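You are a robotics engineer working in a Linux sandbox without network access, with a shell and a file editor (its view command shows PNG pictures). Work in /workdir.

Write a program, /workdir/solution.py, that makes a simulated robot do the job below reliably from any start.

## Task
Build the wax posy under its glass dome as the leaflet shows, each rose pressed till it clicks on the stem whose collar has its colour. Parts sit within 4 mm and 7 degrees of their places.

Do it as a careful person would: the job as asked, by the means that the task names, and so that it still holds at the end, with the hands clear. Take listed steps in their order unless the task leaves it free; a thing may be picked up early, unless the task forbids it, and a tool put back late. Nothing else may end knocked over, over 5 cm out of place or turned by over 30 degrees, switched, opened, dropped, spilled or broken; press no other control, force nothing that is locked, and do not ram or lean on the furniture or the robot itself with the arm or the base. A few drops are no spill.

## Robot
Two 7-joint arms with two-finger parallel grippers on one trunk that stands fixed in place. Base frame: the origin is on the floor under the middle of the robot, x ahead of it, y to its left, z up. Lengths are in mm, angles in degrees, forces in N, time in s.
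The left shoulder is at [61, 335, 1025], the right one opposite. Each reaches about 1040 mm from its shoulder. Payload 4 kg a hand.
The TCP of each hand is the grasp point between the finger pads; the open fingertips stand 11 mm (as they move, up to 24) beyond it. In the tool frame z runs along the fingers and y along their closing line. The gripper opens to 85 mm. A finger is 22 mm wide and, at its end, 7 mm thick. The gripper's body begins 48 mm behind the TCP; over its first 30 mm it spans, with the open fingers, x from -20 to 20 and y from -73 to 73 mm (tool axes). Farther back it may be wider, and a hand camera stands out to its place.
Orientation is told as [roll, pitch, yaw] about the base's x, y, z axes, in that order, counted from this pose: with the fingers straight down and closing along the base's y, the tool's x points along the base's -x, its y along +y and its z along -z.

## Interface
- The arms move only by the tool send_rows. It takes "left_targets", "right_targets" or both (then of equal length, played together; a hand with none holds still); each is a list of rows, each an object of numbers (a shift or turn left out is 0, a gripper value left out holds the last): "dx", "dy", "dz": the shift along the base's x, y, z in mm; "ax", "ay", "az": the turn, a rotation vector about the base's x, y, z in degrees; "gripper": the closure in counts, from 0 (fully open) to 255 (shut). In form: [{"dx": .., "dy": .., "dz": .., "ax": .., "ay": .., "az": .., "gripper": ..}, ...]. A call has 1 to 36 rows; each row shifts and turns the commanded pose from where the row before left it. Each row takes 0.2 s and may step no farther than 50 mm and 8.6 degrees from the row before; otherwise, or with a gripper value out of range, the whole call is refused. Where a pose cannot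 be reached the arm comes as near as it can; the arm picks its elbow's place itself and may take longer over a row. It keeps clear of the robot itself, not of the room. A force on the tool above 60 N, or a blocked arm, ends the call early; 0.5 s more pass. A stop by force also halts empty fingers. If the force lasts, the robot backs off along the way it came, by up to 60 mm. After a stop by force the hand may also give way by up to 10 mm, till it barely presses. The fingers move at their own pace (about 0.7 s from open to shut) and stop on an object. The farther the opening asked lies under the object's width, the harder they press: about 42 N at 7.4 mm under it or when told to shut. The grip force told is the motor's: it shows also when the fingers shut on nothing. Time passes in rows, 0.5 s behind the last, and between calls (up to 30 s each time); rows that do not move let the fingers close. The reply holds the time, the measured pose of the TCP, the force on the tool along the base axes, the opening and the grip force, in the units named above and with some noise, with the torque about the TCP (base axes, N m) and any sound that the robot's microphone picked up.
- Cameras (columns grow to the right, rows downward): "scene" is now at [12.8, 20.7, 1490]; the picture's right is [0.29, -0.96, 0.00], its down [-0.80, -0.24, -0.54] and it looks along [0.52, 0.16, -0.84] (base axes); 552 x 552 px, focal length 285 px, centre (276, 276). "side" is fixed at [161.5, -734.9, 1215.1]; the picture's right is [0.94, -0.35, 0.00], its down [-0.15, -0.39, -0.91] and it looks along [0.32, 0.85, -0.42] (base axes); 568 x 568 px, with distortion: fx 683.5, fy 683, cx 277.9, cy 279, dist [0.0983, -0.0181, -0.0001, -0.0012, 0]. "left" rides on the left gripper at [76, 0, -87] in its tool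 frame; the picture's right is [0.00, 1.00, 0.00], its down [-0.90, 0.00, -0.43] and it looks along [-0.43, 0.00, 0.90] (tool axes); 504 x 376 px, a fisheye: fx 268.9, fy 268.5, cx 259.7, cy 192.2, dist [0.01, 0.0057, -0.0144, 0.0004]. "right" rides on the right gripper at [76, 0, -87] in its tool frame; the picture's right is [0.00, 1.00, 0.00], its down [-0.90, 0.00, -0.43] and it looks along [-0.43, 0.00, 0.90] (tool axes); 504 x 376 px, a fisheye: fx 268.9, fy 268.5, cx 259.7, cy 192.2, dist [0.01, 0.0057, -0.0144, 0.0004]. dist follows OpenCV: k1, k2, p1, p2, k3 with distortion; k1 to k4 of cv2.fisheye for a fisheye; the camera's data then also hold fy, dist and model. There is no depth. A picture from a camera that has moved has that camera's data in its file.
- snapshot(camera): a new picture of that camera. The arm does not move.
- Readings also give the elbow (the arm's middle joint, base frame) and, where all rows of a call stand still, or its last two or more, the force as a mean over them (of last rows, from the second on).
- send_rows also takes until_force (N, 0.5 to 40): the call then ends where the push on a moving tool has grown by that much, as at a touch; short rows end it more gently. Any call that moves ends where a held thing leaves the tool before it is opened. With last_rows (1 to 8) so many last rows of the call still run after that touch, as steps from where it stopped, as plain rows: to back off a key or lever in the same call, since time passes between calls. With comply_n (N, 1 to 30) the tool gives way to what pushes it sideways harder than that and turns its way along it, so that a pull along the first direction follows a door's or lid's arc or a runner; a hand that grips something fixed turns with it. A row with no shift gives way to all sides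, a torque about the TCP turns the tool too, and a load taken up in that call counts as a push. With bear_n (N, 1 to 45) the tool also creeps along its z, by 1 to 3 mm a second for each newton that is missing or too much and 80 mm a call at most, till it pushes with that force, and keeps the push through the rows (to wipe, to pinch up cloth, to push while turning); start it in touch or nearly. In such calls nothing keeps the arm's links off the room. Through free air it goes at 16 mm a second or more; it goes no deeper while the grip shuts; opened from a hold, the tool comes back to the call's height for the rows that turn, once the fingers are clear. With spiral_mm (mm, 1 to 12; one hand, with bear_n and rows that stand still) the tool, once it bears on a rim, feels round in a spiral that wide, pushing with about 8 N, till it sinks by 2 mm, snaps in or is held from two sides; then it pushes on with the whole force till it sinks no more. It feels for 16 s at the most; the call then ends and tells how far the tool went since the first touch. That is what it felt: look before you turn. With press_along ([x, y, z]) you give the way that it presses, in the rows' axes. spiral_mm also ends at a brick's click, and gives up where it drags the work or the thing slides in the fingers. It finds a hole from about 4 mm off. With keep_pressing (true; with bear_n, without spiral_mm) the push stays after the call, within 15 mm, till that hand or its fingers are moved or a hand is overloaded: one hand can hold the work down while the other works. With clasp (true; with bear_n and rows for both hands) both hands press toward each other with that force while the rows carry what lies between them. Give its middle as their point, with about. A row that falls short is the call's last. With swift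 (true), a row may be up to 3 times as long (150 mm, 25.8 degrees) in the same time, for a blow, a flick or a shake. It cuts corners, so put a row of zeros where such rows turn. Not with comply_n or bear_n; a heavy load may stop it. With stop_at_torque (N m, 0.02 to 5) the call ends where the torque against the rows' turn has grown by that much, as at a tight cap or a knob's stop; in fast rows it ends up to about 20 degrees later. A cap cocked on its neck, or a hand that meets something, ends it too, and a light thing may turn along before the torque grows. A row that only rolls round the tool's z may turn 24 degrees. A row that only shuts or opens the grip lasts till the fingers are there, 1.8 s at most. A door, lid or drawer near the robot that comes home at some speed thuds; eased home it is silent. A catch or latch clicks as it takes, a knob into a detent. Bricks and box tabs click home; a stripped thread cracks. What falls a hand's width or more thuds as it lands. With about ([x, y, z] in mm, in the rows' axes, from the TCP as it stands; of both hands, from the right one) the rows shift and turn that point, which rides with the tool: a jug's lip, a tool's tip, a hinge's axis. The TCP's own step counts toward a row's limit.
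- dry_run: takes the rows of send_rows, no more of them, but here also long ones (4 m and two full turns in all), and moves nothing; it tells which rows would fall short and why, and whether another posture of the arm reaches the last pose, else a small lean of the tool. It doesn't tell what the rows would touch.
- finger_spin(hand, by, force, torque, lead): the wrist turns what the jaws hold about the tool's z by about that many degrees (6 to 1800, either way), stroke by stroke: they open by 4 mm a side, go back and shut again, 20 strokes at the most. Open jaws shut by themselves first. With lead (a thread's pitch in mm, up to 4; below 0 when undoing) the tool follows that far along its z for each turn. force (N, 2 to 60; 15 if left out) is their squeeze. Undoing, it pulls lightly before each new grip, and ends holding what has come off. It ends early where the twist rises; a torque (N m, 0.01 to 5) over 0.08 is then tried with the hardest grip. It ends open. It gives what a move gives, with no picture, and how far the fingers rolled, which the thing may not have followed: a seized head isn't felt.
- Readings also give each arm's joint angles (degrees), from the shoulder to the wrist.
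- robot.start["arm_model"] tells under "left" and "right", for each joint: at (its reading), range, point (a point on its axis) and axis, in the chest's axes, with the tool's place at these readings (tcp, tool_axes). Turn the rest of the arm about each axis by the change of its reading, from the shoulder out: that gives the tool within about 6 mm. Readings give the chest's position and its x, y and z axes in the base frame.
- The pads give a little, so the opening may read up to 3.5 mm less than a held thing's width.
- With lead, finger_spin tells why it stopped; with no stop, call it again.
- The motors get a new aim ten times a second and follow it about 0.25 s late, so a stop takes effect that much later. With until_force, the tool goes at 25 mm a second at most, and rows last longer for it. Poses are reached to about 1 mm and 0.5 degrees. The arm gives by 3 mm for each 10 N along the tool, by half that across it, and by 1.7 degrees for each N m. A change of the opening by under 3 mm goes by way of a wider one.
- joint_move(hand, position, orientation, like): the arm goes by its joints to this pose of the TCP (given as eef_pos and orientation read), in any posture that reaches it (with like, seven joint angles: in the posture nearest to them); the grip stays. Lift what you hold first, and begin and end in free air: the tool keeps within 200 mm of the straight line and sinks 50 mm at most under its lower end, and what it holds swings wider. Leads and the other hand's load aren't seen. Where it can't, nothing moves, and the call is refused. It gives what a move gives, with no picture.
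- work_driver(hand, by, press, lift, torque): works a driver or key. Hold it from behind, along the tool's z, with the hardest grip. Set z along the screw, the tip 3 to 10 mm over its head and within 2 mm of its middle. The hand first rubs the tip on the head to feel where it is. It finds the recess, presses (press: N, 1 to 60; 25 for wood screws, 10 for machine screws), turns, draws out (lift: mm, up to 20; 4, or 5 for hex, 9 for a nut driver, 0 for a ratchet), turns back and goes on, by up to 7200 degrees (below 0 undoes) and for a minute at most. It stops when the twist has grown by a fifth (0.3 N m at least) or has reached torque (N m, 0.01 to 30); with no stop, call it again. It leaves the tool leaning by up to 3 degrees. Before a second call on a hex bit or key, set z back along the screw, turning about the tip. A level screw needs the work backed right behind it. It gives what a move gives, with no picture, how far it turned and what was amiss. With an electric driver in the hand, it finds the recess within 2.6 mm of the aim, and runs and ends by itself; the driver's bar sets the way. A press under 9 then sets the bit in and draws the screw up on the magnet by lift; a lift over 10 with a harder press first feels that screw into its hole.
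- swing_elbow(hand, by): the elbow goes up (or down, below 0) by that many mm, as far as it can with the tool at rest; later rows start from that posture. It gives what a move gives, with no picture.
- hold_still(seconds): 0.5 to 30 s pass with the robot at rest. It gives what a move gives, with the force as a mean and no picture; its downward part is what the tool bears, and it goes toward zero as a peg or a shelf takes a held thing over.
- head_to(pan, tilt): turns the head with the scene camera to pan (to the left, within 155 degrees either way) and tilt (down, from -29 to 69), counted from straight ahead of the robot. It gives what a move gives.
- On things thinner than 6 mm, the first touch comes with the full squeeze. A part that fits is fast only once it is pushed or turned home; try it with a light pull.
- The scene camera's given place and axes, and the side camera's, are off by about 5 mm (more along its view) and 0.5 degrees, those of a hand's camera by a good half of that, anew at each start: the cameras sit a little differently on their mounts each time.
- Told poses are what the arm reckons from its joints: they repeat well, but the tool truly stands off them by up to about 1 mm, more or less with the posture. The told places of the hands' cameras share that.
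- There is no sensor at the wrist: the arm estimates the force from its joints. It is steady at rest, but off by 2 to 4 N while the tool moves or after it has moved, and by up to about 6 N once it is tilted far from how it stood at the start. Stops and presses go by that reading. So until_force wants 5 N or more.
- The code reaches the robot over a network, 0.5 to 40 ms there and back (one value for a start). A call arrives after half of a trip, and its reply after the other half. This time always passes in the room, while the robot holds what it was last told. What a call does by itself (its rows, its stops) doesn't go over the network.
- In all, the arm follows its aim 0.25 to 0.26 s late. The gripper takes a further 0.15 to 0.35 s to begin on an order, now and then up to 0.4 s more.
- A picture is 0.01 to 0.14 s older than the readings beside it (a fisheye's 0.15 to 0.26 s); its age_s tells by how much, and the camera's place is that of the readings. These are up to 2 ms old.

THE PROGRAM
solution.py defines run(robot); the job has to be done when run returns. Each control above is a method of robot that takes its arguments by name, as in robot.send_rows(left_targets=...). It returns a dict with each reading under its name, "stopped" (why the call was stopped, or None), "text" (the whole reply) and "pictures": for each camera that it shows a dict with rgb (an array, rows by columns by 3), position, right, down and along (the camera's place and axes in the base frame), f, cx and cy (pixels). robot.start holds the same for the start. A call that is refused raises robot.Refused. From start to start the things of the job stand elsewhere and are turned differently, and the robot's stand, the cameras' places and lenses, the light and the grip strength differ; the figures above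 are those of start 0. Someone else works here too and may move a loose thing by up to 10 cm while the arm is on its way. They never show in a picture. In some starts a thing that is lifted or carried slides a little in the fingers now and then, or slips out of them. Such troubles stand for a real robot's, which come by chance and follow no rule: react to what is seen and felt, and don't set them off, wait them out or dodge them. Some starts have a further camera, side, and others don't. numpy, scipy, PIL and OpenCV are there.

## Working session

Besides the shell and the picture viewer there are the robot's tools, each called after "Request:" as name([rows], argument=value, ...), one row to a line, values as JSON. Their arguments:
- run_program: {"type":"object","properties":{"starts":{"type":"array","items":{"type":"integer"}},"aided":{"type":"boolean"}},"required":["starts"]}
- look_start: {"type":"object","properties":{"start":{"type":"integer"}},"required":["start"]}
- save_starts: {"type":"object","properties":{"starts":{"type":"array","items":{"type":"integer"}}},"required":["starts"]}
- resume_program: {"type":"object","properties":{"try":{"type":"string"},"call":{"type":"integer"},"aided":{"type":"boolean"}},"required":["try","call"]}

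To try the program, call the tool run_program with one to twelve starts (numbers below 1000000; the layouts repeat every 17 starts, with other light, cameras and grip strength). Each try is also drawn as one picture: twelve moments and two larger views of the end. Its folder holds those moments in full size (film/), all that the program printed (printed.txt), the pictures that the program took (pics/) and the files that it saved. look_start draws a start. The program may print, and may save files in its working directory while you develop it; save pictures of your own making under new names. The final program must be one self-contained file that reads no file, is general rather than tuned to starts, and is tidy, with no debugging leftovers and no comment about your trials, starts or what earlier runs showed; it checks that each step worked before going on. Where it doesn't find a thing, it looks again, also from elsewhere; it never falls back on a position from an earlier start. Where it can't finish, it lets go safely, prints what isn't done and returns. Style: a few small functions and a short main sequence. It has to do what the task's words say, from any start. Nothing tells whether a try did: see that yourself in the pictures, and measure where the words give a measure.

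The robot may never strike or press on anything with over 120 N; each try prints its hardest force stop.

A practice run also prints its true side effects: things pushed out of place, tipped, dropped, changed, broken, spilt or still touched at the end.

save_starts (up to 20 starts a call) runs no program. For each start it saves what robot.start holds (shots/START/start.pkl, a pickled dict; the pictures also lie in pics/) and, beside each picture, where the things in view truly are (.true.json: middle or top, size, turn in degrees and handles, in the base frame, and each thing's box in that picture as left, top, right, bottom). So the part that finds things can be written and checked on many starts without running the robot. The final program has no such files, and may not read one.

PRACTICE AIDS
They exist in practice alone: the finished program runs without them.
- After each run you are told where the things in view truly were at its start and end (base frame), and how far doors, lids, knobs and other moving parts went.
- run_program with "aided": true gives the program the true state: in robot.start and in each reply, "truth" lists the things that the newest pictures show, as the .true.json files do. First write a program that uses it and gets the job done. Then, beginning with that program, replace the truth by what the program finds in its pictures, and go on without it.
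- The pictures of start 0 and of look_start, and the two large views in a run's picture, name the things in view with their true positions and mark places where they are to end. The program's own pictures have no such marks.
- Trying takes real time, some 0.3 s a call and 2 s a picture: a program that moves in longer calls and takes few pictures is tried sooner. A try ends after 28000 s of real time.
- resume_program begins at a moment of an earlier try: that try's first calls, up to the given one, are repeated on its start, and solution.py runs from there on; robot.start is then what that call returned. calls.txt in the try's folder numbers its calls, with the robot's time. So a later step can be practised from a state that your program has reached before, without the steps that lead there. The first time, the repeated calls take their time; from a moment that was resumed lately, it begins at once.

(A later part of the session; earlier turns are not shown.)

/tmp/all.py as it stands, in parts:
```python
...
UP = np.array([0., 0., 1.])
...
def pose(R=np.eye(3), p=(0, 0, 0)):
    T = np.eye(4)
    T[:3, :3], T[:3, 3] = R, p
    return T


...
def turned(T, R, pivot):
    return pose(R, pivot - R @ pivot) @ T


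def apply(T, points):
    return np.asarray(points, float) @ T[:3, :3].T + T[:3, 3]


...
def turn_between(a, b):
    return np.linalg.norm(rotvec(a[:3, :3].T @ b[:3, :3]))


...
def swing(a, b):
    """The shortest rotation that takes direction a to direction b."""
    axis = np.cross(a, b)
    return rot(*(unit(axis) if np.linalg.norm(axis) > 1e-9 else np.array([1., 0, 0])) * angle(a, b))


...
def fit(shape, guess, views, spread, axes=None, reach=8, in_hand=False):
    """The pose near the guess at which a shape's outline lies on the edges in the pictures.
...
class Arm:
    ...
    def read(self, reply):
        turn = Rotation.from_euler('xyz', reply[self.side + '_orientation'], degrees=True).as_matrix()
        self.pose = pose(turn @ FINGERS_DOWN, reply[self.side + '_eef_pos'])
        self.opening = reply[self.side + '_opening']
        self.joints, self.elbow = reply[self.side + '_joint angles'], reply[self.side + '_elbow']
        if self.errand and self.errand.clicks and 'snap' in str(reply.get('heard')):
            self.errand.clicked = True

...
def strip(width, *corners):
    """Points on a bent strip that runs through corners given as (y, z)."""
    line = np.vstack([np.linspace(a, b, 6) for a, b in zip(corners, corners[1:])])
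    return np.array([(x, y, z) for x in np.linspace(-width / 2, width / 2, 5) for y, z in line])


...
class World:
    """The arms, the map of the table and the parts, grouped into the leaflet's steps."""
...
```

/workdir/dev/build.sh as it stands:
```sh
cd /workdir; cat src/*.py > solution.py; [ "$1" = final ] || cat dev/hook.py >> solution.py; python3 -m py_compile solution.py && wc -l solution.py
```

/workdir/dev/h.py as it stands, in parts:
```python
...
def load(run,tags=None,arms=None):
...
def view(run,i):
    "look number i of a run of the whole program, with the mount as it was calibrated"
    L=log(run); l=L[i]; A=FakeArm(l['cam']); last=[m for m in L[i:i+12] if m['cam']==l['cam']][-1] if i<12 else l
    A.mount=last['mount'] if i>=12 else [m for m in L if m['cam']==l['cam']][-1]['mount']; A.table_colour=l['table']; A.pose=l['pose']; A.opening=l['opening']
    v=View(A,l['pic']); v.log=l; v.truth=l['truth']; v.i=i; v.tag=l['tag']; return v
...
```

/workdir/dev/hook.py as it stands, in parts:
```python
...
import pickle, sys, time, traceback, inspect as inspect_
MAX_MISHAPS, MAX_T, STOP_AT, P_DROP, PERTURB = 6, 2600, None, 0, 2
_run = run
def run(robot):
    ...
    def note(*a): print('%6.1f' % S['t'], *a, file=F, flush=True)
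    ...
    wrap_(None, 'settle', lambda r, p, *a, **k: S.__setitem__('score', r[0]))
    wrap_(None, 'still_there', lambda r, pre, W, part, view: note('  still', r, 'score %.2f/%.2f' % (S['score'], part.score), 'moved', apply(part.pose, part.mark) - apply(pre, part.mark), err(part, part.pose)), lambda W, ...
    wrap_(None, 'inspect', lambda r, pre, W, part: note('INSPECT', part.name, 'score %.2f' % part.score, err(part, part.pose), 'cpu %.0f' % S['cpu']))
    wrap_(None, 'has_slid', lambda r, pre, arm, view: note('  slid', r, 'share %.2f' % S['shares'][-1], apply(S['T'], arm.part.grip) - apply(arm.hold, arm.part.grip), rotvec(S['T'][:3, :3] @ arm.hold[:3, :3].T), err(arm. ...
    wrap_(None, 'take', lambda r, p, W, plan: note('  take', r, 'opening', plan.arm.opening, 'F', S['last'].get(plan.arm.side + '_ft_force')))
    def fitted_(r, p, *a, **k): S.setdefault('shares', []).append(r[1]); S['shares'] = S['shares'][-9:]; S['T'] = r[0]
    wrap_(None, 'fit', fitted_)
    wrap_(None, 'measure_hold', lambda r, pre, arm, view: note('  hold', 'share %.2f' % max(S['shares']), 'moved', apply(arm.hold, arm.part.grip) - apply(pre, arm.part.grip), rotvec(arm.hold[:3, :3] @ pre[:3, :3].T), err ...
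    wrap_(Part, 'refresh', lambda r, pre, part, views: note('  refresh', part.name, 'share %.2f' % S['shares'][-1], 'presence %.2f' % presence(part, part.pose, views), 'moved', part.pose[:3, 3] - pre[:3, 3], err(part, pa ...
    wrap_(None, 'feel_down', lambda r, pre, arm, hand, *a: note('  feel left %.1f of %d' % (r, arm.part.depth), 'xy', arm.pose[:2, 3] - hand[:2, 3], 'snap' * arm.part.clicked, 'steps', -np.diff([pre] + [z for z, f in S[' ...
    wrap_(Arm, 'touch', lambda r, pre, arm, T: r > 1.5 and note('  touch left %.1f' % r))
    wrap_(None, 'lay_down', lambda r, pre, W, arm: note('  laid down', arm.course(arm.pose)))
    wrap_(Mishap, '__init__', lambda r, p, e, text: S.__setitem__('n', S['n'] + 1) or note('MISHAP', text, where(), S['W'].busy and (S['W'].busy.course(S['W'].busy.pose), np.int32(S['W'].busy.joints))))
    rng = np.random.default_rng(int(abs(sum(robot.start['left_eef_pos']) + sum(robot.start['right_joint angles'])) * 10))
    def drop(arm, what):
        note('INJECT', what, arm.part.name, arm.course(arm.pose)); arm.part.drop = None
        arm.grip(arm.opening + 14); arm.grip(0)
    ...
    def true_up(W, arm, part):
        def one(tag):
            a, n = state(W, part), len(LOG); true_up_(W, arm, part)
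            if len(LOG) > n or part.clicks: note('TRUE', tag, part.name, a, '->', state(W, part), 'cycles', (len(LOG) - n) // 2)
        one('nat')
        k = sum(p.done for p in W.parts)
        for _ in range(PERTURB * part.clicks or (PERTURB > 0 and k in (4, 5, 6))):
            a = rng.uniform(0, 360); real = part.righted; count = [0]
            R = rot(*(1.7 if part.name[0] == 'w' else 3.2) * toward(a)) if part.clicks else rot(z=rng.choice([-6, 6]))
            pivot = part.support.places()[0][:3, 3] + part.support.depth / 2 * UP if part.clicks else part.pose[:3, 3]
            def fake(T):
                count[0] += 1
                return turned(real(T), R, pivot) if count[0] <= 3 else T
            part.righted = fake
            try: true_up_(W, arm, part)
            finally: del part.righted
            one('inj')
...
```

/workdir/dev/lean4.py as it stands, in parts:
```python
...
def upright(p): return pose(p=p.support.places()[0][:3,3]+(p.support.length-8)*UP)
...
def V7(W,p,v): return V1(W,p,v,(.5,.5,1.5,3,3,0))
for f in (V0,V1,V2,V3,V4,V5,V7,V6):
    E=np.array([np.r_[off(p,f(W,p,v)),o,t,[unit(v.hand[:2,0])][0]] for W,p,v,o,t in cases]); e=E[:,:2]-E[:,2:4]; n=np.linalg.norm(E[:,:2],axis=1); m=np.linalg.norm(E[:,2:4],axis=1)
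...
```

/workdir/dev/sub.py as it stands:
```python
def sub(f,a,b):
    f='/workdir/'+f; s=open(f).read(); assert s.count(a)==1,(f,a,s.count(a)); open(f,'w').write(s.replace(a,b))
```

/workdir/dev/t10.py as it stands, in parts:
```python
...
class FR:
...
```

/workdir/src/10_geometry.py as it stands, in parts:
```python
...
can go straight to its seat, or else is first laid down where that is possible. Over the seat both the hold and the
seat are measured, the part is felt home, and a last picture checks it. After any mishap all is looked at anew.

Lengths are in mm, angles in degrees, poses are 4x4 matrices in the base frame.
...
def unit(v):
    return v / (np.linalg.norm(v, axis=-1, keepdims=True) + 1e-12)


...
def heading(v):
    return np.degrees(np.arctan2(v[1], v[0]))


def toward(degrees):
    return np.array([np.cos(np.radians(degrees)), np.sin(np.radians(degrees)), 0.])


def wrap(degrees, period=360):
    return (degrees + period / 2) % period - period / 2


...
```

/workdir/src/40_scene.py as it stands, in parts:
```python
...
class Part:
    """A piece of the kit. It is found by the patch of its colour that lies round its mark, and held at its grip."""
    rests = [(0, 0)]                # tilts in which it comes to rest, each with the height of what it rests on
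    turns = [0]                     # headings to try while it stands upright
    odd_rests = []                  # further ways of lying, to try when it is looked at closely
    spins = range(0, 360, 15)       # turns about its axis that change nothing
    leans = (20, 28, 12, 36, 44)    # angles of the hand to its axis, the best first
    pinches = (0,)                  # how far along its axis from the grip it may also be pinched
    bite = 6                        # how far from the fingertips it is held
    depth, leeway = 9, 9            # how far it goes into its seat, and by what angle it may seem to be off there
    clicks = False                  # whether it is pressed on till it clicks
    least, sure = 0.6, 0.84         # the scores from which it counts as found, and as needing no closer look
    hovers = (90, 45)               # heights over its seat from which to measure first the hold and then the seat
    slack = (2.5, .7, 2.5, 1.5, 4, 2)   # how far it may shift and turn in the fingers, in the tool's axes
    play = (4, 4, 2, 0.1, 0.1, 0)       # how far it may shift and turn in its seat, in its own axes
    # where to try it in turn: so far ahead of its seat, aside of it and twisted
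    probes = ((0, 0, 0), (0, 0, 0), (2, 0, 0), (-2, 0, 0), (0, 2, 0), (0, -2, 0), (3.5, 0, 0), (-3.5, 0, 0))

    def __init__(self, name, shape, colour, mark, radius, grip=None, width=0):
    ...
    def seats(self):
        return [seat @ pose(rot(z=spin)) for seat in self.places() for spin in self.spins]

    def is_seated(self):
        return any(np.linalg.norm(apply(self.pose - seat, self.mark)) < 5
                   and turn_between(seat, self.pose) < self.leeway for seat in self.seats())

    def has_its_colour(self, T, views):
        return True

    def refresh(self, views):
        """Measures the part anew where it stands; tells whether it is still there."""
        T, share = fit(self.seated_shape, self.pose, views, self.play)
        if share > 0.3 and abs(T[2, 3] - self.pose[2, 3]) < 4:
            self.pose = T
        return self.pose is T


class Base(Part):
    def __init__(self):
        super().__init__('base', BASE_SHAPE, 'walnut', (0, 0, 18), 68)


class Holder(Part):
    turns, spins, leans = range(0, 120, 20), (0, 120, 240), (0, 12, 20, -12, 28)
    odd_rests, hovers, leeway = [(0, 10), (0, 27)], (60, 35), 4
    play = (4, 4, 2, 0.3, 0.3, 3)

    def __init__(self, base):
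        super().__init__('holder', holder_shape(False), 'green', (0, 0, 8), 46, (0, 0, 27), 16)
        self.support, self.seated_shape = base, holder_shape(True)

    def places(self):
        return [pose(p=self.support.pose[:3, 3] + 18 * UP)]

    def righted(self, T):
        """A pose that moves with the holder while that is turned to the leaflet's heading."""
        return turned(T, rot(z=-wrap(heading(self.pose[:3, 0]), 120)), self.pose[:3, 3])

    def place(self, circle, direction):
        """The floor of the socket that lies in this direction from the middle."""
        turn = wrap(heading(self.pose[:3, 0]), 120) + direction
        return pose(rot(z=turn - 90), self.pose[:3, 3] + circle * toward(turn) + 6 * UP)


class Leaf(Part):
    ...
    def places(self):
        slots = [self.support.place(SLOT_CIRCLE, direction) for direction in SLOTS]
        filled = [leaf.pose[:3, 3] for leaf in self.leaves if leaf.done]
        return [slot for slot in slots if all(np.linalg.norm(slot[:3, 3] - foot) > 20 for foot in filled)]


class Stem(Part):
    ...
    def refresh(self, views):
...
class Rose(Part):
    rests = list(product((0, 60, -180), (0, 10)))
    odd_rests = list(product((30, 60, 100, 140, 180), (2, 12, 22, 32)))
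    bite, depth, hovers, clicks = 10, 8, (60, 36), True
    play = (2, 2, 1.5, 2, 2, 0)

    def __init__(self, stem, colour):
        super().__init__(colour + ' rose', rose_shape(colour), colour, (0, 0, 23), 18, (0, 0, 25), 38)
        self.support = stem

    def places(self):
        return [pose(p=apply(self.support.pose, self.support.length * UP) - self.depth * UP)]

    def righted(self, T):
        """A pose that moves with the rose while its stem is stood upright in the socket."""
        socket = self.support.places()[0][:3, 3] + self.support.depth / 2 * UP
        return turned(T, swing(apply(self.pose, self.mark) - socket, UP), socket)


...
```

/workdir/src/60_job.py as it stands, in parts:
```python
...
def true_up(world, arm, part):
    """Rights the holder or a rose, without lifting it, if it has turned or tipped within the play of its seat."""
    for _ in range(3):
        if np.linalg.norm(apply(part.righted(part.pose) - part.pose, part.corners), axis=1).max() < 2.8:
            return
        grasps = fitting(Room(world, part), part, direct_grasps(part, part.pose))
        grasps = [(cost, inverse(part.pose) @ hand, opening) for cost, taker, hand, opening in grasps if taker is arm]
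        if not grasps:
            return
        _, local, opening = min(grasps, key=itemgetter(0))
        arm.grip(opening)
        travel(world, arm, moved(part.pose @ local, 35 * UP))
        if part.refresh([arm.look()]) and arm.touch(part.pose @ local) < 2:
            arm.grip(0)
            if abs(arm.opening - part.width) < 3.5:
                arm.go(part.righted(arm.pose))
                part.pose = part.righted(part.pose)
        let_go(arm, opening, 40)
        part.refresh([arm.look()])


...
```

```bash
cd /workdir; python3 - <<'E'
exec(open('/workdir/dev/sub.py').read())
sub('src/40_scene.py','''    def righted(self, T):
        """A pose that moves with the rose while its stem is stood upright in the socket."""
        socket = self.support.places()[0][:3, 3] + self.support.depth / 2 * UP
        return turned(T, swing(apply(self.pose, self.mark) - socket, UP), socket)
''','''    def refresh(self, views):
        """Measures how far the rose has tipped with its stem from the upright."""
        stem = self.support
        stem.support.refresh(views)
        stem.pose = stem.places()[0]
        self.pose, share = fit(self.shape, self.places()[0], views, self.play, pose(p=stem.pivot()))
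        return share > 0.3

    def righted(self, T):
        """A pose that moves with the rose while its stem is stood upright in the socket."""
        pivot = self.support.pivot()
        return turned(T, swing(apply(self.pose, self.mark) - pivot, UP), pivot)
''')
sub('src/40_scene.py','''    def has_its_colour(self, T, views):
        """Red and pink''','''    def pivot(self):
        """The point in the socket about which the stem can tip."""
        return apply(self.places()[0], self.depth / 2 * UP)

    def has_its_colour(self, T, views):
        """Red and pink''')
sub('src/40_scene.py','''    play = (2, 2, 1.5, 2, 2, 0)
''','''    play, leeway = (0.5, 0.5, 0.5, 3, 3, 0), (8, 9)
''')
sub('src/40_scene.py','''    depth, leeway = 9, 9            # how far it goes into its seat, and by what angle it may seem to be off there
''','''    depth, leeway = 9, (5, 9)       # how far it goes into its seat, and by what shift and turn it may seem off there
''')
sub('src/40_scene.py','''[(0, 10), (0, 27)], (60, 35), 4
''','''[(0, 10), (0, 27)], (60, 35), (5, 4)
''')
sub('src/40_scene.py','''        return any(np.linalg.norm(apply(self.pose - seat, self.mark)) < 5
                   and turn_between(seat, self.pose) < self.leeway for seat in self.seats())
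''','''        shift, turn = self.leeway
        return any(np.linalg.norm(apply(self.pose - seat, self.mark)) < shift and turn_between(seat, self.pose) < turn
                   for seat in self.seats())
''')
sub('dev/hook.py','(PERTURB > 0 and k in (4, 5, 6))','(PERTURB > 0 and k in (6,))')
E
grep -n "leeway" src/*.py | cut -c1-110; awk 'length>120' src/*.py; sh dev/build.sh; cat > dev/true.py <<'E'
import glob,re,sys,numpy as np,collections
R=collections.defaultdict(list)
for f in sorted(glob.glob('/workdir/runs/%s*/trace.txt'%sys.argv[1])):
    for l in open(f):
        if 'MISHAP' in l or 'Traceback' in l: print(f.split('/')[-2],l[:110].strip())
        m=re.search(r'TRUE (\w+) (\w+).* est (\S+) true (\S+) t(\d) yaw (\S+) -> est (\S+) true (\S+) t(\d) yaw (\S+) cycles (\d)',l)
        if m: R[m[2]].append([float(x) for x in m.groups()[2:]]+[m[1]=='nat'])
for k,v in R.items():
    v=np.array(v); c=v[:,8]>0
    print(k,'n',len(v),'corrected',c.sum(),'nat',(c&(v[:,9]>0)).sum(),'cycles',np.bincount(v[:,8].astype(int)),'tilt after',np.bincount(v[:,6].astype(int)),'worst offsets',np.sort(v[:,5])[-6:],'yaw after max',abs(v[:,7]).max(),'dyaw max',abs(v[:,7]-v[:,3]).max())
E
```

```text
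src/40_scene.py:12:    depth, leeway = 9, (5, 9)       # how far it goes into its seat, and by what shift and 
src/40_scene.py:49:        shift, turn = self.leeway
src/40_scene.py:71:    odd_rests, hovers, leeway = [(0, 10), (0, 27)], (60, 35), (5, 4)
src/40_scene.py:148:    play, leeway = (0.5, 0.5, 0.5, 3, 3, 0), (8, 9)
1751 solution.py
```

Request:
run_program(starts=[311557,203030,888272,147504,2155,241634], aided=true)

```text
start 311557: the program ran to its end; ended at 1123 s after 1048 calls; force stops 0; side effects: none; picture: runs/032_start311557/film.png
truly, at the start (base frame, mm): green stem holder middle [322.0, 308.0, 756.0], turned -82.0 degrees; short stem middle [410.0, -35.0, 771.0], turned -90.0 degrees; medium stem middle [410.0, -115.0, 777.0], turned -90.0 degrees; long stem middle [410.0, -75.0, 784.0], turned -90.0 degrees; tall stem middle [410.0, -155.0, 798.0], turned -90.0 degrees; wax leaf middle [339.0, 228.0, 743.0], turned -69.0 degrees; wax leaf middle [334.0, -229.0, 743.0], turned -86.0 degrees; wax leaf middle [469.0, -184.0, 743.0], turned 51.0 degrees; glass dome middle [480.0, 405.0, 831.0], turned -30.0 degrees; yellow wax rose middle [258.0, 181.0, 757.0], turned 107.0 degrees; red wax rose middle [246.0, 38.0, 757.0], turned 12.0 degrees; pink wax rose middle [243.0, -206.0, 757.0], turned 120.0 degrees; white wax rose middle [296.0, -139.0, 767.0], turned 11.0 degrees; leaflet middle [573.0, 79.0, 888.0], turned -90.0 degrees; walnut base middle [400.0, 100.0, 753.0], turned -90.0 degrees; leaf rest middle [475.0, -85.0, 751.0], turned -90.0 degrees
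truly, at the end (base frame, mm): green stem holder middle [401.0, 99.0, 774.0], turned -89.0 degrees; short stem middle [386.0, 74.0, 785.0], turned -104.0 degrees; medium stem middle [385.0, 125.0, 792.0], turned 135.0 degrees; long stem middle [430.0, 100.0, 798.0], turned -104.0 degrees; tall stem middle [402.0, 100.0, 812.0], turned -144.0 degrees; wax leaf middle [421.0, 134.0, 787.0], turned -29.0 degrees; wax leaf middle [421.0, 65.0, 787.0], turned -149.0 degrees; wax leaf middle [361.0, 99.0, 787.0], turned 91.0 degrees; glass dome middle [401.0, 99.0, 849.0], turned -30.0 degrees; yellow wax rose middle [384.0, 74.0, 815.0], turned 78.0 degrees; red wax rose middle [384.0, 127.0, 828.0], turned -148.0 degrees; pink wax rose middle [430.0, 100.0, 841.0], turned -61.0 degrees; white wax rose middle [403.0, 101.0, 870.0], turned 57.0 degrees; brass wick pin middle [470.0, 617.0, 807.0], turned -90.0 degrees; black centring cap middle [375.0, 595.0, 748.0], turned -99.0 degrees; pin block middle [470.0, 615.0, 753.0], turned -90.0 degrees
Looking round again, as the right arm was stopped: stopped in row 11 (right hand): the held thing left the tool; the commanded pose is now the measured one.
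The posy stands under its dome.
t=1123

start 203030: the program ran to its end; ended at 955 s after 934 calls; force stops 0; side effects: none; picture: runs/032_start203030/film.png
truly, at the start (base frame, mm): green stem holder middle [360.0, 304.0, 756.0], turned -5.0 degrees; short stem middle [516.0, -100.0, 771.0], turned -89.0 degrees; medium stem middle [518.0, -180.0, 777.0], turned -89.0 degrees; long stem middle [517.0, -140.0, 784.0], turned -89.0 degrees; tall stem middle [519.0, -220.0, 798.0], turned -89.0 degrees; wax leaf middle [514.0, 203.0, 743.0], turned 111.0 degrees; wax leaf middle [485.0, -257.0, 743.0], turned -5.0 degrees; wax leaf middle [440.0, -277.0, 743.0], turned -156.0 degrees; glass dome middle [520.0, 343.0, 831.0], turned -167.0 degrees; yellow wax rose middle [358.0, -28.0, 757.0], turned 172.0 degrees; red wax rose middle [364.0, -249.0, 757.0], turned -132.0 degrees; pink wax rose middle [328.0, -89.0, 755.0], turned 22.0 degrees; white wax rose middle [361.0, 91.0, 757.0], turned -171.0 degrees; stem rest middle [517.0, -160.0, 752.0], turned -89.0 degrees; rose rest middle [400.0, -140.0, 749.0], turned -90.0 degrees; leaf rest middle [575.0, -135.0, 751.0], turned -90.0 degrees
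truly, at the end (base frame, mm): green stem holder middle [501.0, 50.0, 774.0], turned 29.0 degrees; short stem middle [486.0, 26.0, 785.0], turned -133.0 degrees; medium stem middle [487.0, 76.0, 791.0], turned 138.0 degrees; long stem middle [530.0, 51.0, 798.0], turned -103.0 degrees; tall stem middle [500.0, 51.0, 812.0], turned -88.0 degrees; wax leaf middle [461.0, 51.0, 787.0], turned 89.0 degrees; wax leaf middle [521.0, 85.0, 787.0], turned -31.0 degrees; wax leaf middle [520.0, 16.0, 787.0], turned -151.0 degrees; glass dome middle [501.0, 50.0, 849.0], turned -167.0 degrees; yellow wax rose middle [486.0, 28.0, 815.0], turned 111.0 degrees; red wax rose middle [487.0, 75.0, 828.0], turned 17.0 degrees; pink wax rose middle [531.0, 52.0, 841.0], turned -16.0 degrees; white wax rose middle [499.0, 52.0, 870.0], turned -125.0 degrees; red collar middle [380.0, 570.0, 747.0], turned -76.0 degrees; brass wick pin middle [570.0, 567.0, 807.0], turned -90.0 degrees; black centring cap middle [475.0, 545.0, 748.0], turned -99.0 degrees
The posy stands under its dome.
t=956

start 888272: the program ran to its end; ended at 1231 s after 1165 calls; force stops 0; side effects: none; picture: runs/032_start888272/film.png
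truly, at the start (base frame, mm): green stem holder middle [323.0, 362.0, 756.0], turned 96.0 degrees; short stem middle [470.0, -16.0, 771.0], turned -90.0 degrees; medium stem middle [470.0, -96.0, 777.0], turned -90.0 degrees; long stem middle [470.0, -56.0, 784.0], turned -90.0 degrees; tall stem middle [470.0, -136.0, 798.0], turned -90.0 degrees; wax leaf middle [316.0, 248.0, 743.0], turned 44.0 degrees; wax leaf middle [372.0, 18.0, 743.0], turned 15.0 degrees; wax leaf middle [505.0, -190.0, 743.0], turned 36.0 degrees; glass dome middle [464.0, 315.0, 831.0], turned -100.0 degrees; yellow wax rose middle [381.0, -187.0, 757.0], turned 43.0 degrees; red wax rose middle [285.0, -204.0, 757.0], turned 50.0 degrees; pink wax rose middle [377.0, -87.0, 767.0], turned 60.0 degrees; white wax rose middle [309.0, 29.0, 757.0], turned 118.0 degrees; leaf rest middle [525.0, -85.0, 751.0], turned -90.0 degrees; stem rest middle [470.0, -76.0, 752.0], turned -90.0 degrees; rose rest middle [361.0, -87.0, 749.0], turned -90.0 degrees
truly, at the end (base frame, mm): green stem holder middle [450.0, 100.0, 774.0], turned 152.0 degrees; short stem middle [437.0, 74.0, 785.0], turned -120.0 degrees; medium stem middle [434.0, 123.0, 792.0], turned 122.0 degrees; long stem middle [479.0, 101.0, 798.0], turned -103.0 degrees; tall stem middle [450.0, 101.0, 812.0], turned -86.0 degrees; wax leaf middle [410.0, 99.0, 787.0], turned 92.0 degrees; wax leaf middle [472.0, 66.0, 787.0], turned -148.0 degrees; wax leaf middle [469.0, 135.0, 787.0], turned -28.0 degrees; glass dome middle [450.0, 101.0, 849.0], turned -101.0 degrees; yellow wax rose middle [437.0, 72.0, 815.0], turned -18.0 degrees; red wax rose middle [433.0, 121.0, 828.0], turned -175.0 degrees; pink wax rose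 middle [480.0, 101.0, 841.0], turned 105.0 degrees; white wax rose middle [451.0, 101.0, 870.0], turned 123.0 degrees; brass wick pin middle [520.0, 617.0, 807.0], turned -90.0 degrees; black centring cap middle [425.0, 595.0, 748.0], turned -99.0 degrees; red collar middle [330.0, 620.0, 747.0], turned -76.0 degrees
Looking round again, as the left arm was stopped: stopped in row 6 (left hand): the held thing left the tool; the commanded pose is now the measured one.
The posy stands under its dome.
t=1231

start 147504: the program ran to its end; ended at 1310 s after 1212 calls; force stops 0; side effects: none; picture: runs/032_start147504/film.png
truly, at the start (base frame, mm): green stem holder middle [343.0, 192.0, 756.0], turned -85.0 degrees; short stem middle [460.0, -85.0, 771.0], turned -90.0 degrees; medium stem middle [460.0, -165.0, 777.0], turned -90.0 degrees; long stem middle [460.0, -125.0, 784.0], turned -90.0 degrees; tall stem middle [460.0, -205.0, 798.0], turned -90.0 degrees; wax leaf middle [415.0, 175.0, 743.0], turned 115.0 degrees; wax leaf middle [486.0, 184.0, 743.0], turned -20.0 degrees; wax leaf middle [633.0, -220.0, 743.0], turned 1.0 degrees; glass dome middle [473.0, 384.0, 831.0], turned -143.0 degrees; yellow wax rose middle [285.0, -120.0, 755.0], turned 161.0 degrees; red wax rose middle [374.0, -62.0, 757.0], turned 85.0 degrees; pink wax rose middle [351.0, -246.0, 757.0], turned -122.0 degrees; white wax rose middle [312.0, 68.0, 757.0], turned -93.0 degrees; leaflet middle [629.0, 57.0, 888.0], turned -89.0 degrees; leaf rest middle [525.0, -135.0, 751.0], turned -90.0 degrees; stem rest middle [460.0, -145.0, 752.0], turned -90.0 degrees
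truly, at the end (base frame, mm): green stem holder middle [451.0, 49.0, 774.0], turned -90.0 degrees; short stem middle [436.0, 25.0, 785.0], turned -46.0 degrees; medium stem middle [436.0, 74.0, 791.0], turned 120.0 degrees; long stem middle [480.0, 48.0, 798.0], turned -104.0 degrees; tall stem middle [450.0, 50.0, 812.0], turned -31.0 degrees; wax leaf middle [411.0, 49.0, 787.0], turned 90.0 degrees; wax leaf middle [470.0, 84.0, 787.0], turned -30.0 degrees; wax leaf middle [471.0, 15.0, 787.0], turned -150.0 degrees; glass dome middle [451.0, 50.0, 849.0], turned -142.0 degrees; yellow wax rose middle [435.0, 26.0, 815.0], turned 29.0 degrees; red wax rose middle [436.0, 74.0, 828.0], turned -51.0 degrees; pink wax rose middle [480.0, 45.0, 841.0], turned 147.0 degrees; white wax rose middle [449.0, 51.0, 870.0], turned -123.0 degrees; brass wick pin middle [520.0, 567.0, 807.0], turned -90.0 degrees; black centring cap middle [425.0, 545.0, 748.0], turned -99.0 degrees; red collar middle [330.0, 570.0, 747.0], turned -76.0 degrees
Looking round again, as the right arm was stopped: stopped in row 10 (right hand): the held thing left the tool; the commanded pose is now the measured one.
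Looking round again, as the right arm was stopped: stopped in row 10 (right hand): the held thing left the tool; the commanded pose is now the measured one.
The posy stands under its dome.
t=1310

start 2155: the program ran to its end; ended at 975 s after 922 calls; force stops 0; side effects: none; picture: runs/032_start2155/film.png
truly, at the start (base frame, mm): green stem holder middle [297.0, 162.0, 756.0], turned 55.0 degrees; short stem middle [461.0, -126.0, 771.0], turned -95.0 degrees; medium stem middle [455.0, -206.0, 777.0], turned -95.0 degrees; long stem middle [458.0, -166.0, 784.0], turned -95.0 degrees; tall stem middle [452.0, -246.0, 798.0], turned -95.0 degrees; wax leaf middle [417.0, -323.0, 743.0], turned -87.0 degrees; wax leaf middle [302.0, 69.0, 743.0], turned 68.0 degrees; wax leaf middle [515.0, -127.0, 748.0], turned 86.0 degrees; glass dome middle [459.0, 285.0, 831.0], turned -99.0 degrees; yellow wax rose middle [275.0, -206.0, 757.0], turned -18.0 degrees; red wax rose middle [341.0, -297.0, 757.0], turned 114.0 degrees; pink wax rose middle [305.0, -111.0, 757.0], turned -88.0 degrees; white wax rose middle [313.0, -35.0, 757.0], turned 49.0 degrees; leaflet middle [635.0, -22.0, 888.0], turned -92.0 degrees; leaf rest middle [531.0, -194.0, 751.0], turned -89.0 degrees; stem rest middle [457.0, -186.0, 752.0], turned -95.0 degrees
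truly, at the end (base frame, mm): green stem holder middle [451.0, 1.0, 774.0], turned 32.0 degrees; short stem middle [437.0, -25.0, 785.0], turned -124.0 degrees; medium stem middle [437.0, 24.0, 792.0], turned -110.0 degrees; long stem middle [480.0, 3.0, 798.0], turned -78.0 degrees; tall stem middle [450.0, 1.0, 812.0], turned -94.0 degrees; wax leaf middle [472.0, -33.0, 787.0], turned -148.0 degrees; wax leaf middle [411.0, 0.0, 787.0], turned 92.0 degrees; wax leaf middle [470.0, 35.0, 787.0], turned -28.0 degrees; glass dome middle [450.0, -1.0, 849.0], turned -99.0 degrees; yellow wax rose middle [437.0, -25.0, 815.0], turned 177.0 degrees; red wax rose middle [438.0, 23.0, 828.0], turned -146.0 degrees; pink wax rose middle [479.0, 4.0, 841.0], turned 153.0 degrees; white wax rose middle [449.0, 2.0, 870.0], turned 34.0 degrees; black centring cap middle [425.0, 495.0, 748.0], turned -99.0 degrees; red collar middle [330.0, 520.0, 747.0], turned -76.0 degrees; mould foot middle [450.0, 640.0, 754.0], turned -90.0 degrees
The posy stands under its dome.
t=975

start 241634: the program ran to its end; ended at 976 s after 916 calls; force stops 0; side effects: none; picture: runs/032_start241634/film.png
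truly, at the start (base frame, mm): green stem holder middle [297.0, 162.0, 756.0], turned 55.0 degrees; short stem middle [461.0, -126.0, 771.0], turned -95.0 degrees; medium stem middle [455.0, -206.0, 777.0], turned -95.0 degrees; long stem middle [458.0, -166.0, 784.0], turned -95.0 degrees; tall stem middle [452.0, -246.0, 798.0], turned -95.0 degrees; wax leaf middle [417.0, -323.0, 743.0], turned -87.0 degrees; wax leaf middle [302.0, 69.0, 743.0], turned 68.0 degrees; wax leaf middle [515.0, -127.0, 748.0], turned 86.0 degrees; glass dome middle [459.0, 285.0, 831.0], turned -99.0 degrees; yellow wax rose middle [275.0, -206.0, 757.0], turned -18.0 degrees; red wax rose middle [341.0, -297.0, 757.0], turned 114.0 degrees; pink wax rose middle [305.0, -111.0, 757.0], turned -88.0 degrees; white wax rose middle [313.0, -35.0, 757.0], turned 49.0 degrees; leaflet middle [635.0, -22.0, 888.0], turned -92.0 degrees; stem rest middle [457.0, -186.0, 752.0], turned -95.0 degrees; leaf rest middle [531.0, -194.0, 751.0], turned -89.0 degrees
truly, at the end (base frame, mm): green stem holder middle [450.0, 0.0, 774.0], turned 31.0 degrees; short stem middle [435.0, -24.0, 785.0], turned -126.0 degrees; medium stem middle [434.0, 25.0, 792.0], turned -109.0 degrees; long stem middle [479.0, 1.0, 798.0], turned -81.0 degrees; tall stem middle [450.0, 0.0, 812.0], turned -93.0 degrees; wax leaf middle [470.0, -34.0, 787.0], turned -149.0 degrees; wax leaf middle [410.0, 0.0, 787.0], turned 91.0 degrees; wax leaf middle [469.0, 35.0, 787.0], turned -29.0 degrees; glass dome middle [449.0, 0.0, 849.0], turned -99.0 degrees; yellow wax rose middle [435.0, -22.0, 815.0], turned 177.0 degrees; red wax rose middle [432.0, 25.0, 828.0], turned -141.0 degrees; pink wax rose middle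 [479.0, 1.0, 841.0], turned 152.0 degrees; white wax rose middle [450.0, 1.0, 870.0], turned 19.0 degrees; brass wick pin middle [520.0, 517.0, 807.0], turned -90.0 degrees; black centring cap middle [425.0, 495.0, 748.0], turned -99.0 degrees; red collar middle [330.0, 520.0, 747.0], turned -76.0 degrees
The posy stands under its dome.
t=976
```

```bash
cd /workdir; python3 dev/true.py 032
```

```text
032_start147504 560.3 MISHAP the right arm was stopped: stopped in row 10 (right hand): the held thing left the tool; the com
032_start147504 741.9 MISHAP the right arm was stopped: stopped in row 10 (right hand): the held thing left the tool; the com
032_start311557 582.1 MISHAP the right arm was stopped: stopped in row 11 (right hand): the held thing left the tool; the com
032_start888272 117.0 MISHAP the left arm was stopped: stopped in row 6 (left hand): the held thing left the tool; the comman
holder n 6 corrected 6 nat 0 cycles [0 6] tilt after [6] worst offsets [0. 0. 0. 0. 0. 0.] yaw after max 1.0 dyaw max 6.0
yellow n 18 corrected 5 nat 1 cycles [13  5] tilt after [4 5 2 7] worst offsets [1.5 1.7 2.2 2.6 2.7 2.7] yaw after max 2.0 dyaw max 1.0
red n 18 corrected 12 nat 2 cycles [ 6 11  1] tilt after [7 7 0 4] worst offsets [1.3 1.4 3.  3.  3.2 3.3] yaw after max 2.0 dyaw max 1.0
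pink n 18 corrected 15 nat 3 cycles [ 3 10  3  2] tilt after [7 7 2 2] worst offsets [1.5 1.5 2.5 3.2 4.  4.5] yaw after max 2.0 dyaw max 1.0
white n 18 corrected 7 nat 2 cycles [11  6  0  1] tilt after [7 7 4] worst offsets [2.2 2.8 2.8 2.8 2.8 3.2] yaw after max 2.0 dyaw max 0.0
```

```bash
cd /workdir; grep -h "TRUE" runs/032_*/trace.txt | awk '{for(i=1;i<=NF;i++) if($i=="->") k=i; if ($(k+4)>=2.9) print}' | cut -c8-120 | sed 's/TRUE //; s/ rose//; s/cycles/c/'; cat > dev/lean5.py <<'E'
import glob,re,sys,numpy as np
exec(open('/workdir/src/10_geometry.py').read())
import pickle
SN={'yellow':240,'red':120,'pink':0,'white':None}
rows=[]
for r in sorted(glob.glob('/workdir/runs/%s*'%sys.argv[1])):
    L=pickle.load(open(r+'/log.pkl','rb'))
    for i,l in enumerate(L[:-1]):
        if not l['tag'].startswith(('true_up','put')) or l['part']: continue
        k=[n for n in range(9,13) if l['poses'][n] is not None and l['poses'][n][2,3]>790]
        if not k or l['done'][12] and l['tag'].startswith('put'): continue
        k=k[-1]; c=list(SN)[k-9]; t={x['name']:x for x in l['truth']}; h=t.get('green stem holder'); q=t.get(c+' wax rose')
        if not h or not q: continue
        d=SN[c]; R=0 if d is None else 29.1
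        so=np.array(h['centre'])+R*toward(wrap(h['yaw']-30,120)+(d or 0))
        H=L[i+1]['poses'][1]; T=L[i+1]['poses'][k]
        se=H[:3,3]+R*toward(wrap(heading(H[:3,0]),120)+(d or 0))
        x=unit(l['pose'][:2,0]); M=np.array([x,[-x[1],x[0]]])
        rows.append((c,M@(np.array(q['centre'])-so)[:2],M@(apply(T,(0,0,17))-se)[:2],q['tilt']))
for c in SN:
    a=np.array([np.r_[r[1],r[2],r[3]] for r in rows if r[0]==c]); e=a[:,2:4]-a[:,:2]
    print(c,len(a),'bias',e.mean(0).round(2),'sd',e.std(0).round(2),'slope',[np.polyfit(a[:,j],a[:,2+j],1)[0].round(2) for j in (0,1)])
E
python3 dev/lean5.py 032
```

```text
inj pink est 10.5 true 4.5 t4 yaw 1 -> est 0.9 true 4.0 t3 yaw 0 c 1
nat red est 3.1 true 2.0 t2 yaw 1 -> est 2.7 true 3.3 t3 yaw 0 c 1
inj red est 2.6 true 3.2 t3 yaw 1 -> est 2.6 true 3.2 t3 yaw 1 c 0
inj pink est 4.4 true 3.5 t3 yaw 2 -> est 1.8 true 4.5 t3 yaw 2 c 1
inj pink est 3.8 true 3.2 t3 yaw 2 -> est 1.7 true 3.2 t2 yaw 2 c 1
inj white est 2.6 true 3.2 t2 yaw 2 -> est 2.6 true 3.2 t2 yaw 2 c 0
inj red est 4.8 true 3.6 t3 yaw 1 -> est 2.3 true 3.0 t3 yaw 1 c 1
inj red est 2.3 true 3.0 t3 yaw 1 -> est 2.3 true 3.0 t3 yaw 1 c 0
yellow 36 bias [0.45 0.05] sd [1.58 1.4 ] slope [np.float64(0.3), np.float64(0.25)]
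red 54 bias [-0.03 -0.38] sd [1.71 1.58] slope [np.float64(0.48), np.float64(0.43)]
pink 74 bias [ 0.31 -0.43] sd [1.89 2.28] slope [np.float64(0.43), np.float64(0.42)]
white 48 bias [-0.1   0.06] sd [1.33 1.58] slope [np.float64(0.52), np.float64(0.42)]
```

```bash
cd /workdir; for r in runs/032_*; do grep -B14 "TRUE inj pink rose est \(10.5\|4.4 true 3.5\)" $r/trace.txt | grep -v "look\|reply" | cut -c1-150; done; sed -i "s/031\*/032*/; s/for f in (V0,V1,V2,V3,V4,V5,V7,V6)/for f in (V0,V1,V3,V5,V6)/" dev/lean4.py; python3 dev/lean4.py 2>&1 | tail -6
```

```text
1150.6   refresh holder share 0.50 presence 0.53 moved [ 0.2 -0.6  0.3] at [449.4  48.5 774.1] tilt 1 yaw -1 ERR [-1.6 -0.5  0.1] true tilt 0 yaw -89.
1155.2   refresh holder share 0.41 presence 0.53 moved [ 0.2  0.7 -0.7] at [449.6  49.1 773.4] tilt 1 yaw -3 ERR [-1.4  0.1 -0.6] true tilt 0 yaw -89.
1162.8   refresh holder share 0.43 presence 0.50 moved [ 0.3 -0.2 -0. ] at [449.9  49.  773.4] tilt 1 yaw -4 ERR [-1.1 -0.  -0.6] true tilt 0 yaw -89.
1162.8 TRUE inj pink rose est 4.9 true 3.1 t3 yaw 1 -> est 0.9 true 1.5 t1 yaw 1 cycles 2
1167.0   refresh holder share 0.42 presence 0.50 moved [0.1 0.2 0.1] at [449.9  49.2 773.4] tilt 1 yaw -3 ERR [-1.1  0.2 -0.6] true tilt 0 yaw -89.0
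1174.6   refresh holder share 0.43 presence 0.39 moved [ 0.  -0.3 -0.4] at [450.   48.9 773.1] tilt 1 yaw -8 ERR [-1.  -0.1 -0.9] true tilt 0 yaw -89.
1178.8   refresh holder share 0.42 presence 0.37 moved [ 0.2 -0.3  0.1] at [450.1  48.6 773.2] tilt 1 yaw -8 ERR [-0.9 -0.4 -0.8] true tilt 0 yaw -89.
1186.3   refresh holder share 0.46 presence 0.50 moved [-0.4  0.3  0.1] at [449.7  48.9 773.3] tilt 1 yaw -9 ERR [-1.3 -0.1 -0.7] true tilt 0 yaw -90.
1186.3 TRUE inj pink rose est 10.5 true 4.5 t4 yaw 1 -> est 0.9 true 4.0 t3 yaw 0 cycles 1
 789.1   refresh holder share 0.46 presence 0.69 moved [-0.2 -0.1  0.8] at [449.3   0.9 774.8] tilt 0 yaw -3 ERR [-0.7  0.9  0.8] true tilt 0 yaw 31.0
 793.5   refresh holder share 0.44 presence 0.72 moved [ 0.2  0.1 -0.5] at [449.5   1.  774.3] tilt 0 yaw -1 ERR [-0.5  1.   0.3] true tilt 0 yaw 31.0
 801.1   refresh holder share 0.49 presence 0.66 moved [0.2 0.  0.3] at [449.7   1.  774.7] tilt 0 yaw -1 ERR [-0.3  1.   0.7] true tilt 0 yaw 31.0
 801.1 TRUE nat pink rose est 2.9 true 2.4 t1 yaw 1 -> est 0.5 true 0.5 t1 yaw 1 cycles 1
 805.3   refresh holder share 0.46 presence 0.68 moved [-0.  -0.   0.2] at [449.6   1.  774.9] tilt 0 yaw 2 ERR [-0.4  1.   0.9] true tilt 0 yaw 31.0
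 812.7   refresh holder share 0.48 presence 0.72 moved [ 0.2  0.3 -0.3] at [449.8   1.3 774.7] tilt 0 yaw 1 ERR [-1.2  1.3  0.7] true tilt 0 yaw 32.0
 817.0   refresh holder share 0.49 presence 0.72 moved [-0.4  0.1 -0.2] at [449.4   1.5 774.4] tilt 0 yaw 3 ERR [-1.6  1.5  0.4] true tilt 0 yaw 32.0
 824.6   refresh holder share 0.47 presence 0.73 moved [ 0.4 -0.   0.3] at [449.8   1.4 774.7] tilt 0 yaw 5 ERR [-1.2  1.4  0.7] true tilt 0 yaw 32.0
 824.6 TRUE inj pink rose est 4.4 true 3.5 t3 yaw 2 -> est 1.8 true 4.5 t3 yaw 2 cycles 1
212
V0 x 0.07+-0.91 y -0.17+-1.04 big(>=3): est [0.9 1.6 2.1] upright: est [0.6 0.9 1.6]
V1 x 0.10+-0.78 y -0.38+-0.89 big(>=3): est [1.6 2.6 3.3] upright: est [0.9 1.4 2.8]
V3 x 0.10+-0.77 y -0.38+-0.89 big(>=3): est [1.6 2.6 3.3] upright: est [0.9 1.3 2.8]
V5 x 0.03+-1.07 y -0.40+-0.89 big(>=3): est [1.7 2.7 3.3] upright: est [0.9 1.5 2.9]
V6 x 0.12+-0.75 y -0.41+-0.88 big(>=3): est [1.7 2.9 3.6] upright: est [0.8 1.3 2.7]
```

```bash
cd /workdir; cat > dev/hold2.py <<'E'
import glob,re,sys,numpy as np
rows=[]
for f in sorted(sum((glob.glob('/workdir/runs/%s*/trace.txt'%a) for a in sys.argv[1:]),[])):
    last=None; part=''
    for l in open(f):
        m=re.search(r'PLAN \d+ ([a-z ]+?) (left|right)',l)
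        if m: part=m[1]
        m=re.search(r'refresh holder share (\S+) .* yaw (\S+) ERR \[(.*?)\].* yaw (\S+)',l)
        if m:
            e=(float(m[2])-float(m[4])+30+60)%120-60; p=np.array(m[3].split(),float)
            rows.append((part,float(m[1]),e,np.hypot(*p[:2])))
for key in ('leaf','yellow stem','red stem','pink stem','white stem','yellow rose','red rose','pink rose','white rose'):
    a=np.array([r[1:] for r in rows if r[0]==key]); print('%-12s n %d share'%(key,len(a)),np.percentile(a[:,0],[5,50,95]),'yaw rms %.2f max %.0f'%(np.sqrt((a[:,1]**2).mean()),abs(a[:,1]).max()),'xy rms %.2f'%np.sqrt((a[:,2]**2).mean()))
a=np.array([r[1:] for r in rows])
for lo in np.arange(.25,.8,.05):
    s=(a[:,0]>=lo)&(a[:,0]<lo+.05)
    if s.any(): print('%.2f n %d rms %.2f max %.0f'%(lo,s.sum(),np.sqrt((a[s,1]**2).mean()),abs(a[s,1]).max()),end=' | ')
E
python3 dev/hold2.py 026 027 031; echo; python3 dev/hold2.py 032 | tail -5
```

```text
leaf         n 220 share [0.7  0.85 0.97] yaw rms 0.42 max 1 xy rms 1.16
yellow stem  n 103 share [0.65 0.71 0.76] yaw rms 0.44 max 1 xy rms 1.22
red stem     n 84 share [0.64   0.71   0.7685] yaw rms 0.46 max 1 xy rms 1.25
pink stem    n 83 share [0.61  0.68  0.749] yaw rms 0.63 max 2 xy rms 1.46
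white stem   n 84 share [0.5915 0.64   0.7   ] yaw rms 0.89 max 3 xy rms 1.42
yellow rose  n 115 share [0.398 0.61  0.68 ] yaw rms 1.92 max 9 xy rms 1.37
red rose     n 55 share [0.537 0.63  0.69 ] yaw rms 0.81 max 2 xy rms 1.18
pink rose    n 57 share [0.36 0.47 0.64] yaw rms 1.88 max 6 xy rms 1.19
white rose   n 64 share [0.4  0.46 0.58] yaw rms 3.41 max 15 xy rms 1.23
0.30 n 3 rms 5.35 max 6 | 0.35 n 11 rms 4.07 max 9 | 0.40 n 47 rms 4.12 max 15 | 0.45 n 30 rms 2.34 max 6 | 0.50 n 28 rms 1.68 max 3 | 0.55 n 54 rms 0.98 max 3 | 0.60 n 139 rms 0.74 max 3 | 0.65 n 173 rms 0.58 max 2 | 0.70 n 149 rms 0.54 max 2 | 0.75 n 69 rms 0.51 max 1 | 
yellow rose  n 49 share [0.44 0.52 0.67] yaw rms 1.29 max 6 xy rms 0.94
red rose     n 66 share [0.46 0.52 0.65] yaw rms 0.99 max 2 xy rms 1.12
pink rose    n 86 share [0.3925 0.48   0.5875] yaw rms 2.56 max 9 xy rms 1.36
white rose   n 60 share [0.42 0.48 0.54] yaw rms 2.94 max 8 xy rms 1.08
0.35 n 5 rms 2.53 max 3 | 0.40 n 45 rms 3.09 max 9 | 0.45 n 85 rms 2.03 max 9 | 0.50 n 61 rms 2.24 max 6 | 0.55 n 43 rms 1.51 max 8 | 0.60 n 36 rms 0.65 max 2 | 0.65 n 50 rms 0.62 max 2 | 0.70 n 27 rms 0.47 max 1 | 0.75 n 16 rms 0.43 max 1 | 
```

```bash
cd /workdir; python3 - <<'E'
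exec(open('/workdir/dev/sub.py').read())
sub('src/40_scene.py','''    def refresh(self, views):
        """Measures the part anew where it stands; tells whether it is still there."""
        T, share = fit(self.seated_shape, self.pose, views, self.play)
''','''    def refresh(self, views, freedom=1):
        """Measures the part anew where it stands; tells whether it is still there."""
        T, share = fit(self.seated_shape, self.pose, views, np.multiply(self.play, freedom))
''')
sub('src/40_scene.py','''    def righted(self, T):
        """A pose that moves with the holder''','''    def refresh(self, views):
        """The holder's heading can be told only while most of it is in sight."""
        in_sight = fit(self.seated_shape, self.pose, views, self.play)[1] > 0.6
        return super().refresh(views, (1, 1, 1, 0, 0, in_sight))

    def righted(self, T):
        """A pose that moves with the holder''')
sub('dev/hook.py',"lambda r, pre, part, views: note('  refresh'","lambda r, pre, part, views, *a: note('  refresh'")
sub('dev/hook.py',"lambda part, views: part.pose)","lambda part, views, *a: part.pose)")
E
sh dev/build.sh; cat > dev/lean6.py <<'E'
exec(open('/workdir/dev/t10.py').read().split("def world_of")[0])
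import glob
SN={'yellow':240,'red':120,'pink':0,'white':None}
rows=[]; ye=[]
for r in sorted(glob.glob('/workdir/runs/03[12]*')):
    run=r.split('/')[-1]; L=log(run); W=World(FR()); W.holder.pose=None
    for i,l in enumerate(L):
        if sum(l['done'])<6 or l['done'][12] and l['part']==13: continue
        if not l['tag'].startswith(('true_up','put','aim')) or l['done'][12] and l['tag'].startswith('put'): continue
        if W.holder.pose is None or sum(l['done'])<8: W.holder.pose=l['poses'][1]
        v=view(run,i); t={x['name']:x for x in l['truth']}; h=t.get('green stem holder')
        k=[n for n in range(9,13) if l['poses'][n] is not None and l['poses'][n][2,3]>790]
        if l['part'] or not k:
            W.holder.refresh([v]); continue
        p=W.parts[k[-1]]; p.refresh([v]); q=t.get(p.colour+' wax rose')
        if not h or not q: continue
        ye.append(wrap(heading(W.holder.pose[:3,0])-h['yaw']+30,120))
        d=SN[p.colour]; so=np.array(h['centre'])+(0 if d is None else 29.1)*toward(wrap(h['yaw']-30,120)+(d or 0))
        x=unit(v.hand[:2,0]); M=np.array([x,[-x[1],x[0]]])
        rows.append((p.colour,M@(np.array(q['centre'])-so)[:2],M@(apply(p.pose,(0,0,17))-p.support.pivot())[:2],q['tilt'],np.linalg.norm(apply(p.righted(p.pose)-p.pose,p.corners),axis=1).max()))
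print('yaw err rms %.2f max %.1f'%(np.std(ye),np.abs(ye).max()))
for c in SN:
    a=np.array([np.r_[r[1:3][0],r[2],r[3],r[4]] for r in rows if r[0]==c]); e=a[:,2:4]-a[:,:2]; m=np.linalg.norm(a[:,:2],axis=1)
    print(c,len(a),'bias',e.mean(0).round(2),'sd',e.std(0).round(2),'leaning: est',np.percentile(a[(m>=2.5)&(a[:,4]>=2),5],[0,10,50]).round(1),'upright: est',np.percentile(a[a[:,4]<=1,5],[50,90,100]).round(1))
E
python3 dev/lean6.py
```

```text
1756 solution.py
yaw err rms 0.88 max 2.3
yellow 62 bias [0.74 0.03] sd [0.5  0.45] leaning: est [2.3 2.7 3.4] upright: est [0.9 1.8 1.9]
red 96 bias [ 0.14 -0.37] sd [0.49 0.61] leaning: est [2.  3.2 4. ] upright: est [1.1 1.5 2.5]
pink 110 bias [-0.1 -0.3] sd [0.6 0.7] leaning: est [1.6 3.7 4.6] upright: est [0.9 2.2 3.4]
white 72 bias [ 0.1  -0.11] sd [0.65 0.64] leaning: est [2.5 2.6 3. ] upright: est [1.5 3.1 3.7]
```

```bash
cd /workdir; python3 - <<'E'
exec(open('/workdir/dev/sub.py').read())
sub('src/60_job.py',".max() < 2.8:",".max() < 2.5:")
sub('src/10_geometry.py','''seat are measured, the part is felt home, and a last picture checks it. After any mishap all is looked at anew.
''','''seat are measured, the part is felt home, and a last picture checks it. A rose that leans or a holder that has turned
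is set right where it stands. After any mishap all is looked at anew.
''')
sub('dev/hook.py','6, 2600, None, 0, 2','6, 2600, None, 0.15, 0')
E
awk 'length>120' src/*.py; sh dev/build.sh final; grep -c "hook\|truth" solution.py; diff dev/solution_v1.py solution.py | grep '^>' | cut -c3- | sed -n 1,75p; python3 -m pyflakes solution.py 2>&1 | head -5; cp solution.py dev/solution_v2.py
```

```text
1626 solution.py
0
seat are measured, the part is felt home, and a last picture checks it. A rose that leans or a holder that has turned
is set right where it stands. After any mishap all is looked at anew.
def turned(T, R, pivot):
    return pose(R, pivot - R @ pivot) @ T


    depth, leeway = 9, (5, 9)       # how far it goes into its seat, and by what shift and turn it may seem off there
        shift, turn = self.leeway
        return any(np.linalg.norm(apply(self.pose - seat, self.mark)) < shift and turn_between(seat, self.pose) < turn
                   for seat in self.seats())
    def refresh(self, views, freedom=1):
        T, share = fit(self.seated_shape, self.pose, views, np.multiply(self.play, freedom))
    odd_rests, hovers, leeway = [(0, 10), (0, 27)], (60, 35), (5, 4)
    def refresh(self, views):
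        """The holder's heading can be told only while most of it is in sight."""
        in_sight = fit(self.seated_shape, self.pose, views, self.play)[1] > 0.6
        return super().refresh(views, (1, 1, 1, 0, 0, in_sight))

    def righted(self, T):
        """A pose that moves with the holder while that is turned to the leaflet's heading."""
        return turned(T, rot(z=-wrap(heading(self.pose[:3, 0]), 120)), self.pose[:3, 3])

    def pivot(self):
        """The point in the socket about which the stem can tip."""
        return apply(self.places()[0], self.depth / 2 * UP)

    play, leeway = (0.5, 0.5, 0.5, 3, 3, 0), (8, 9)
    def refresh(self, views):
        """Measures how far the rose has tipped with its stem from the upright."""
        stem = self.support
        stem.support.refresh(views)
        stem.pose = stem.places()[0]
        self.pose, share = fit(self.shape, self.places()[0], views, self.play, pose(p=stem.pivot()))
        return share > 0.3

    def righted(self, T):
        """A pose that moves with the rose while its stem is stood upright in the socket."""
        pivot = self.support.pivot()
        return turned(T, swing(apply(self.pose, self.mark) - pivot, UP), pivot)

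def true_up(world, arm, part):
    """Rights the holder or a rose, without lifting it, if it has turned or tipped within the play of its seat."""
    for _ in range(3):
        if np.linalg.norm(apply(part.righted(part.pose) - part.pose, part.corners), axis=1).max() < 2.5:
            return
        grasps = fitting(Room(world, part), part, direct_grasps(part, part.pose))
        grasps = [(cost, inverse(part.pose) @ hand, opening) for cost, taker, hand, opening in grasps if taker is arm]
        if not grasps:
            return
        _, local, opening = min(grasps, key=itemgetter(0))
        arm.grip(opening)
        travel(world, arm, moved(part.pose @ local, 35 * UP))
        if part.refresh([arm.look()]) and arm.touch(part.pose @ local) < 2:
            arm.grip(0)
            if abs(arm.opening - part.width) < 3.5:
                arm.go(part.righted(arm.pose))
                part.pose = part.righted(part.pose)
        let_go(arm, opening, 40)
        part.refresh([arm.look()])


    true_up(world, arm, part if part.clicks else world.holder)
python3.13: No module named pyflakes
```

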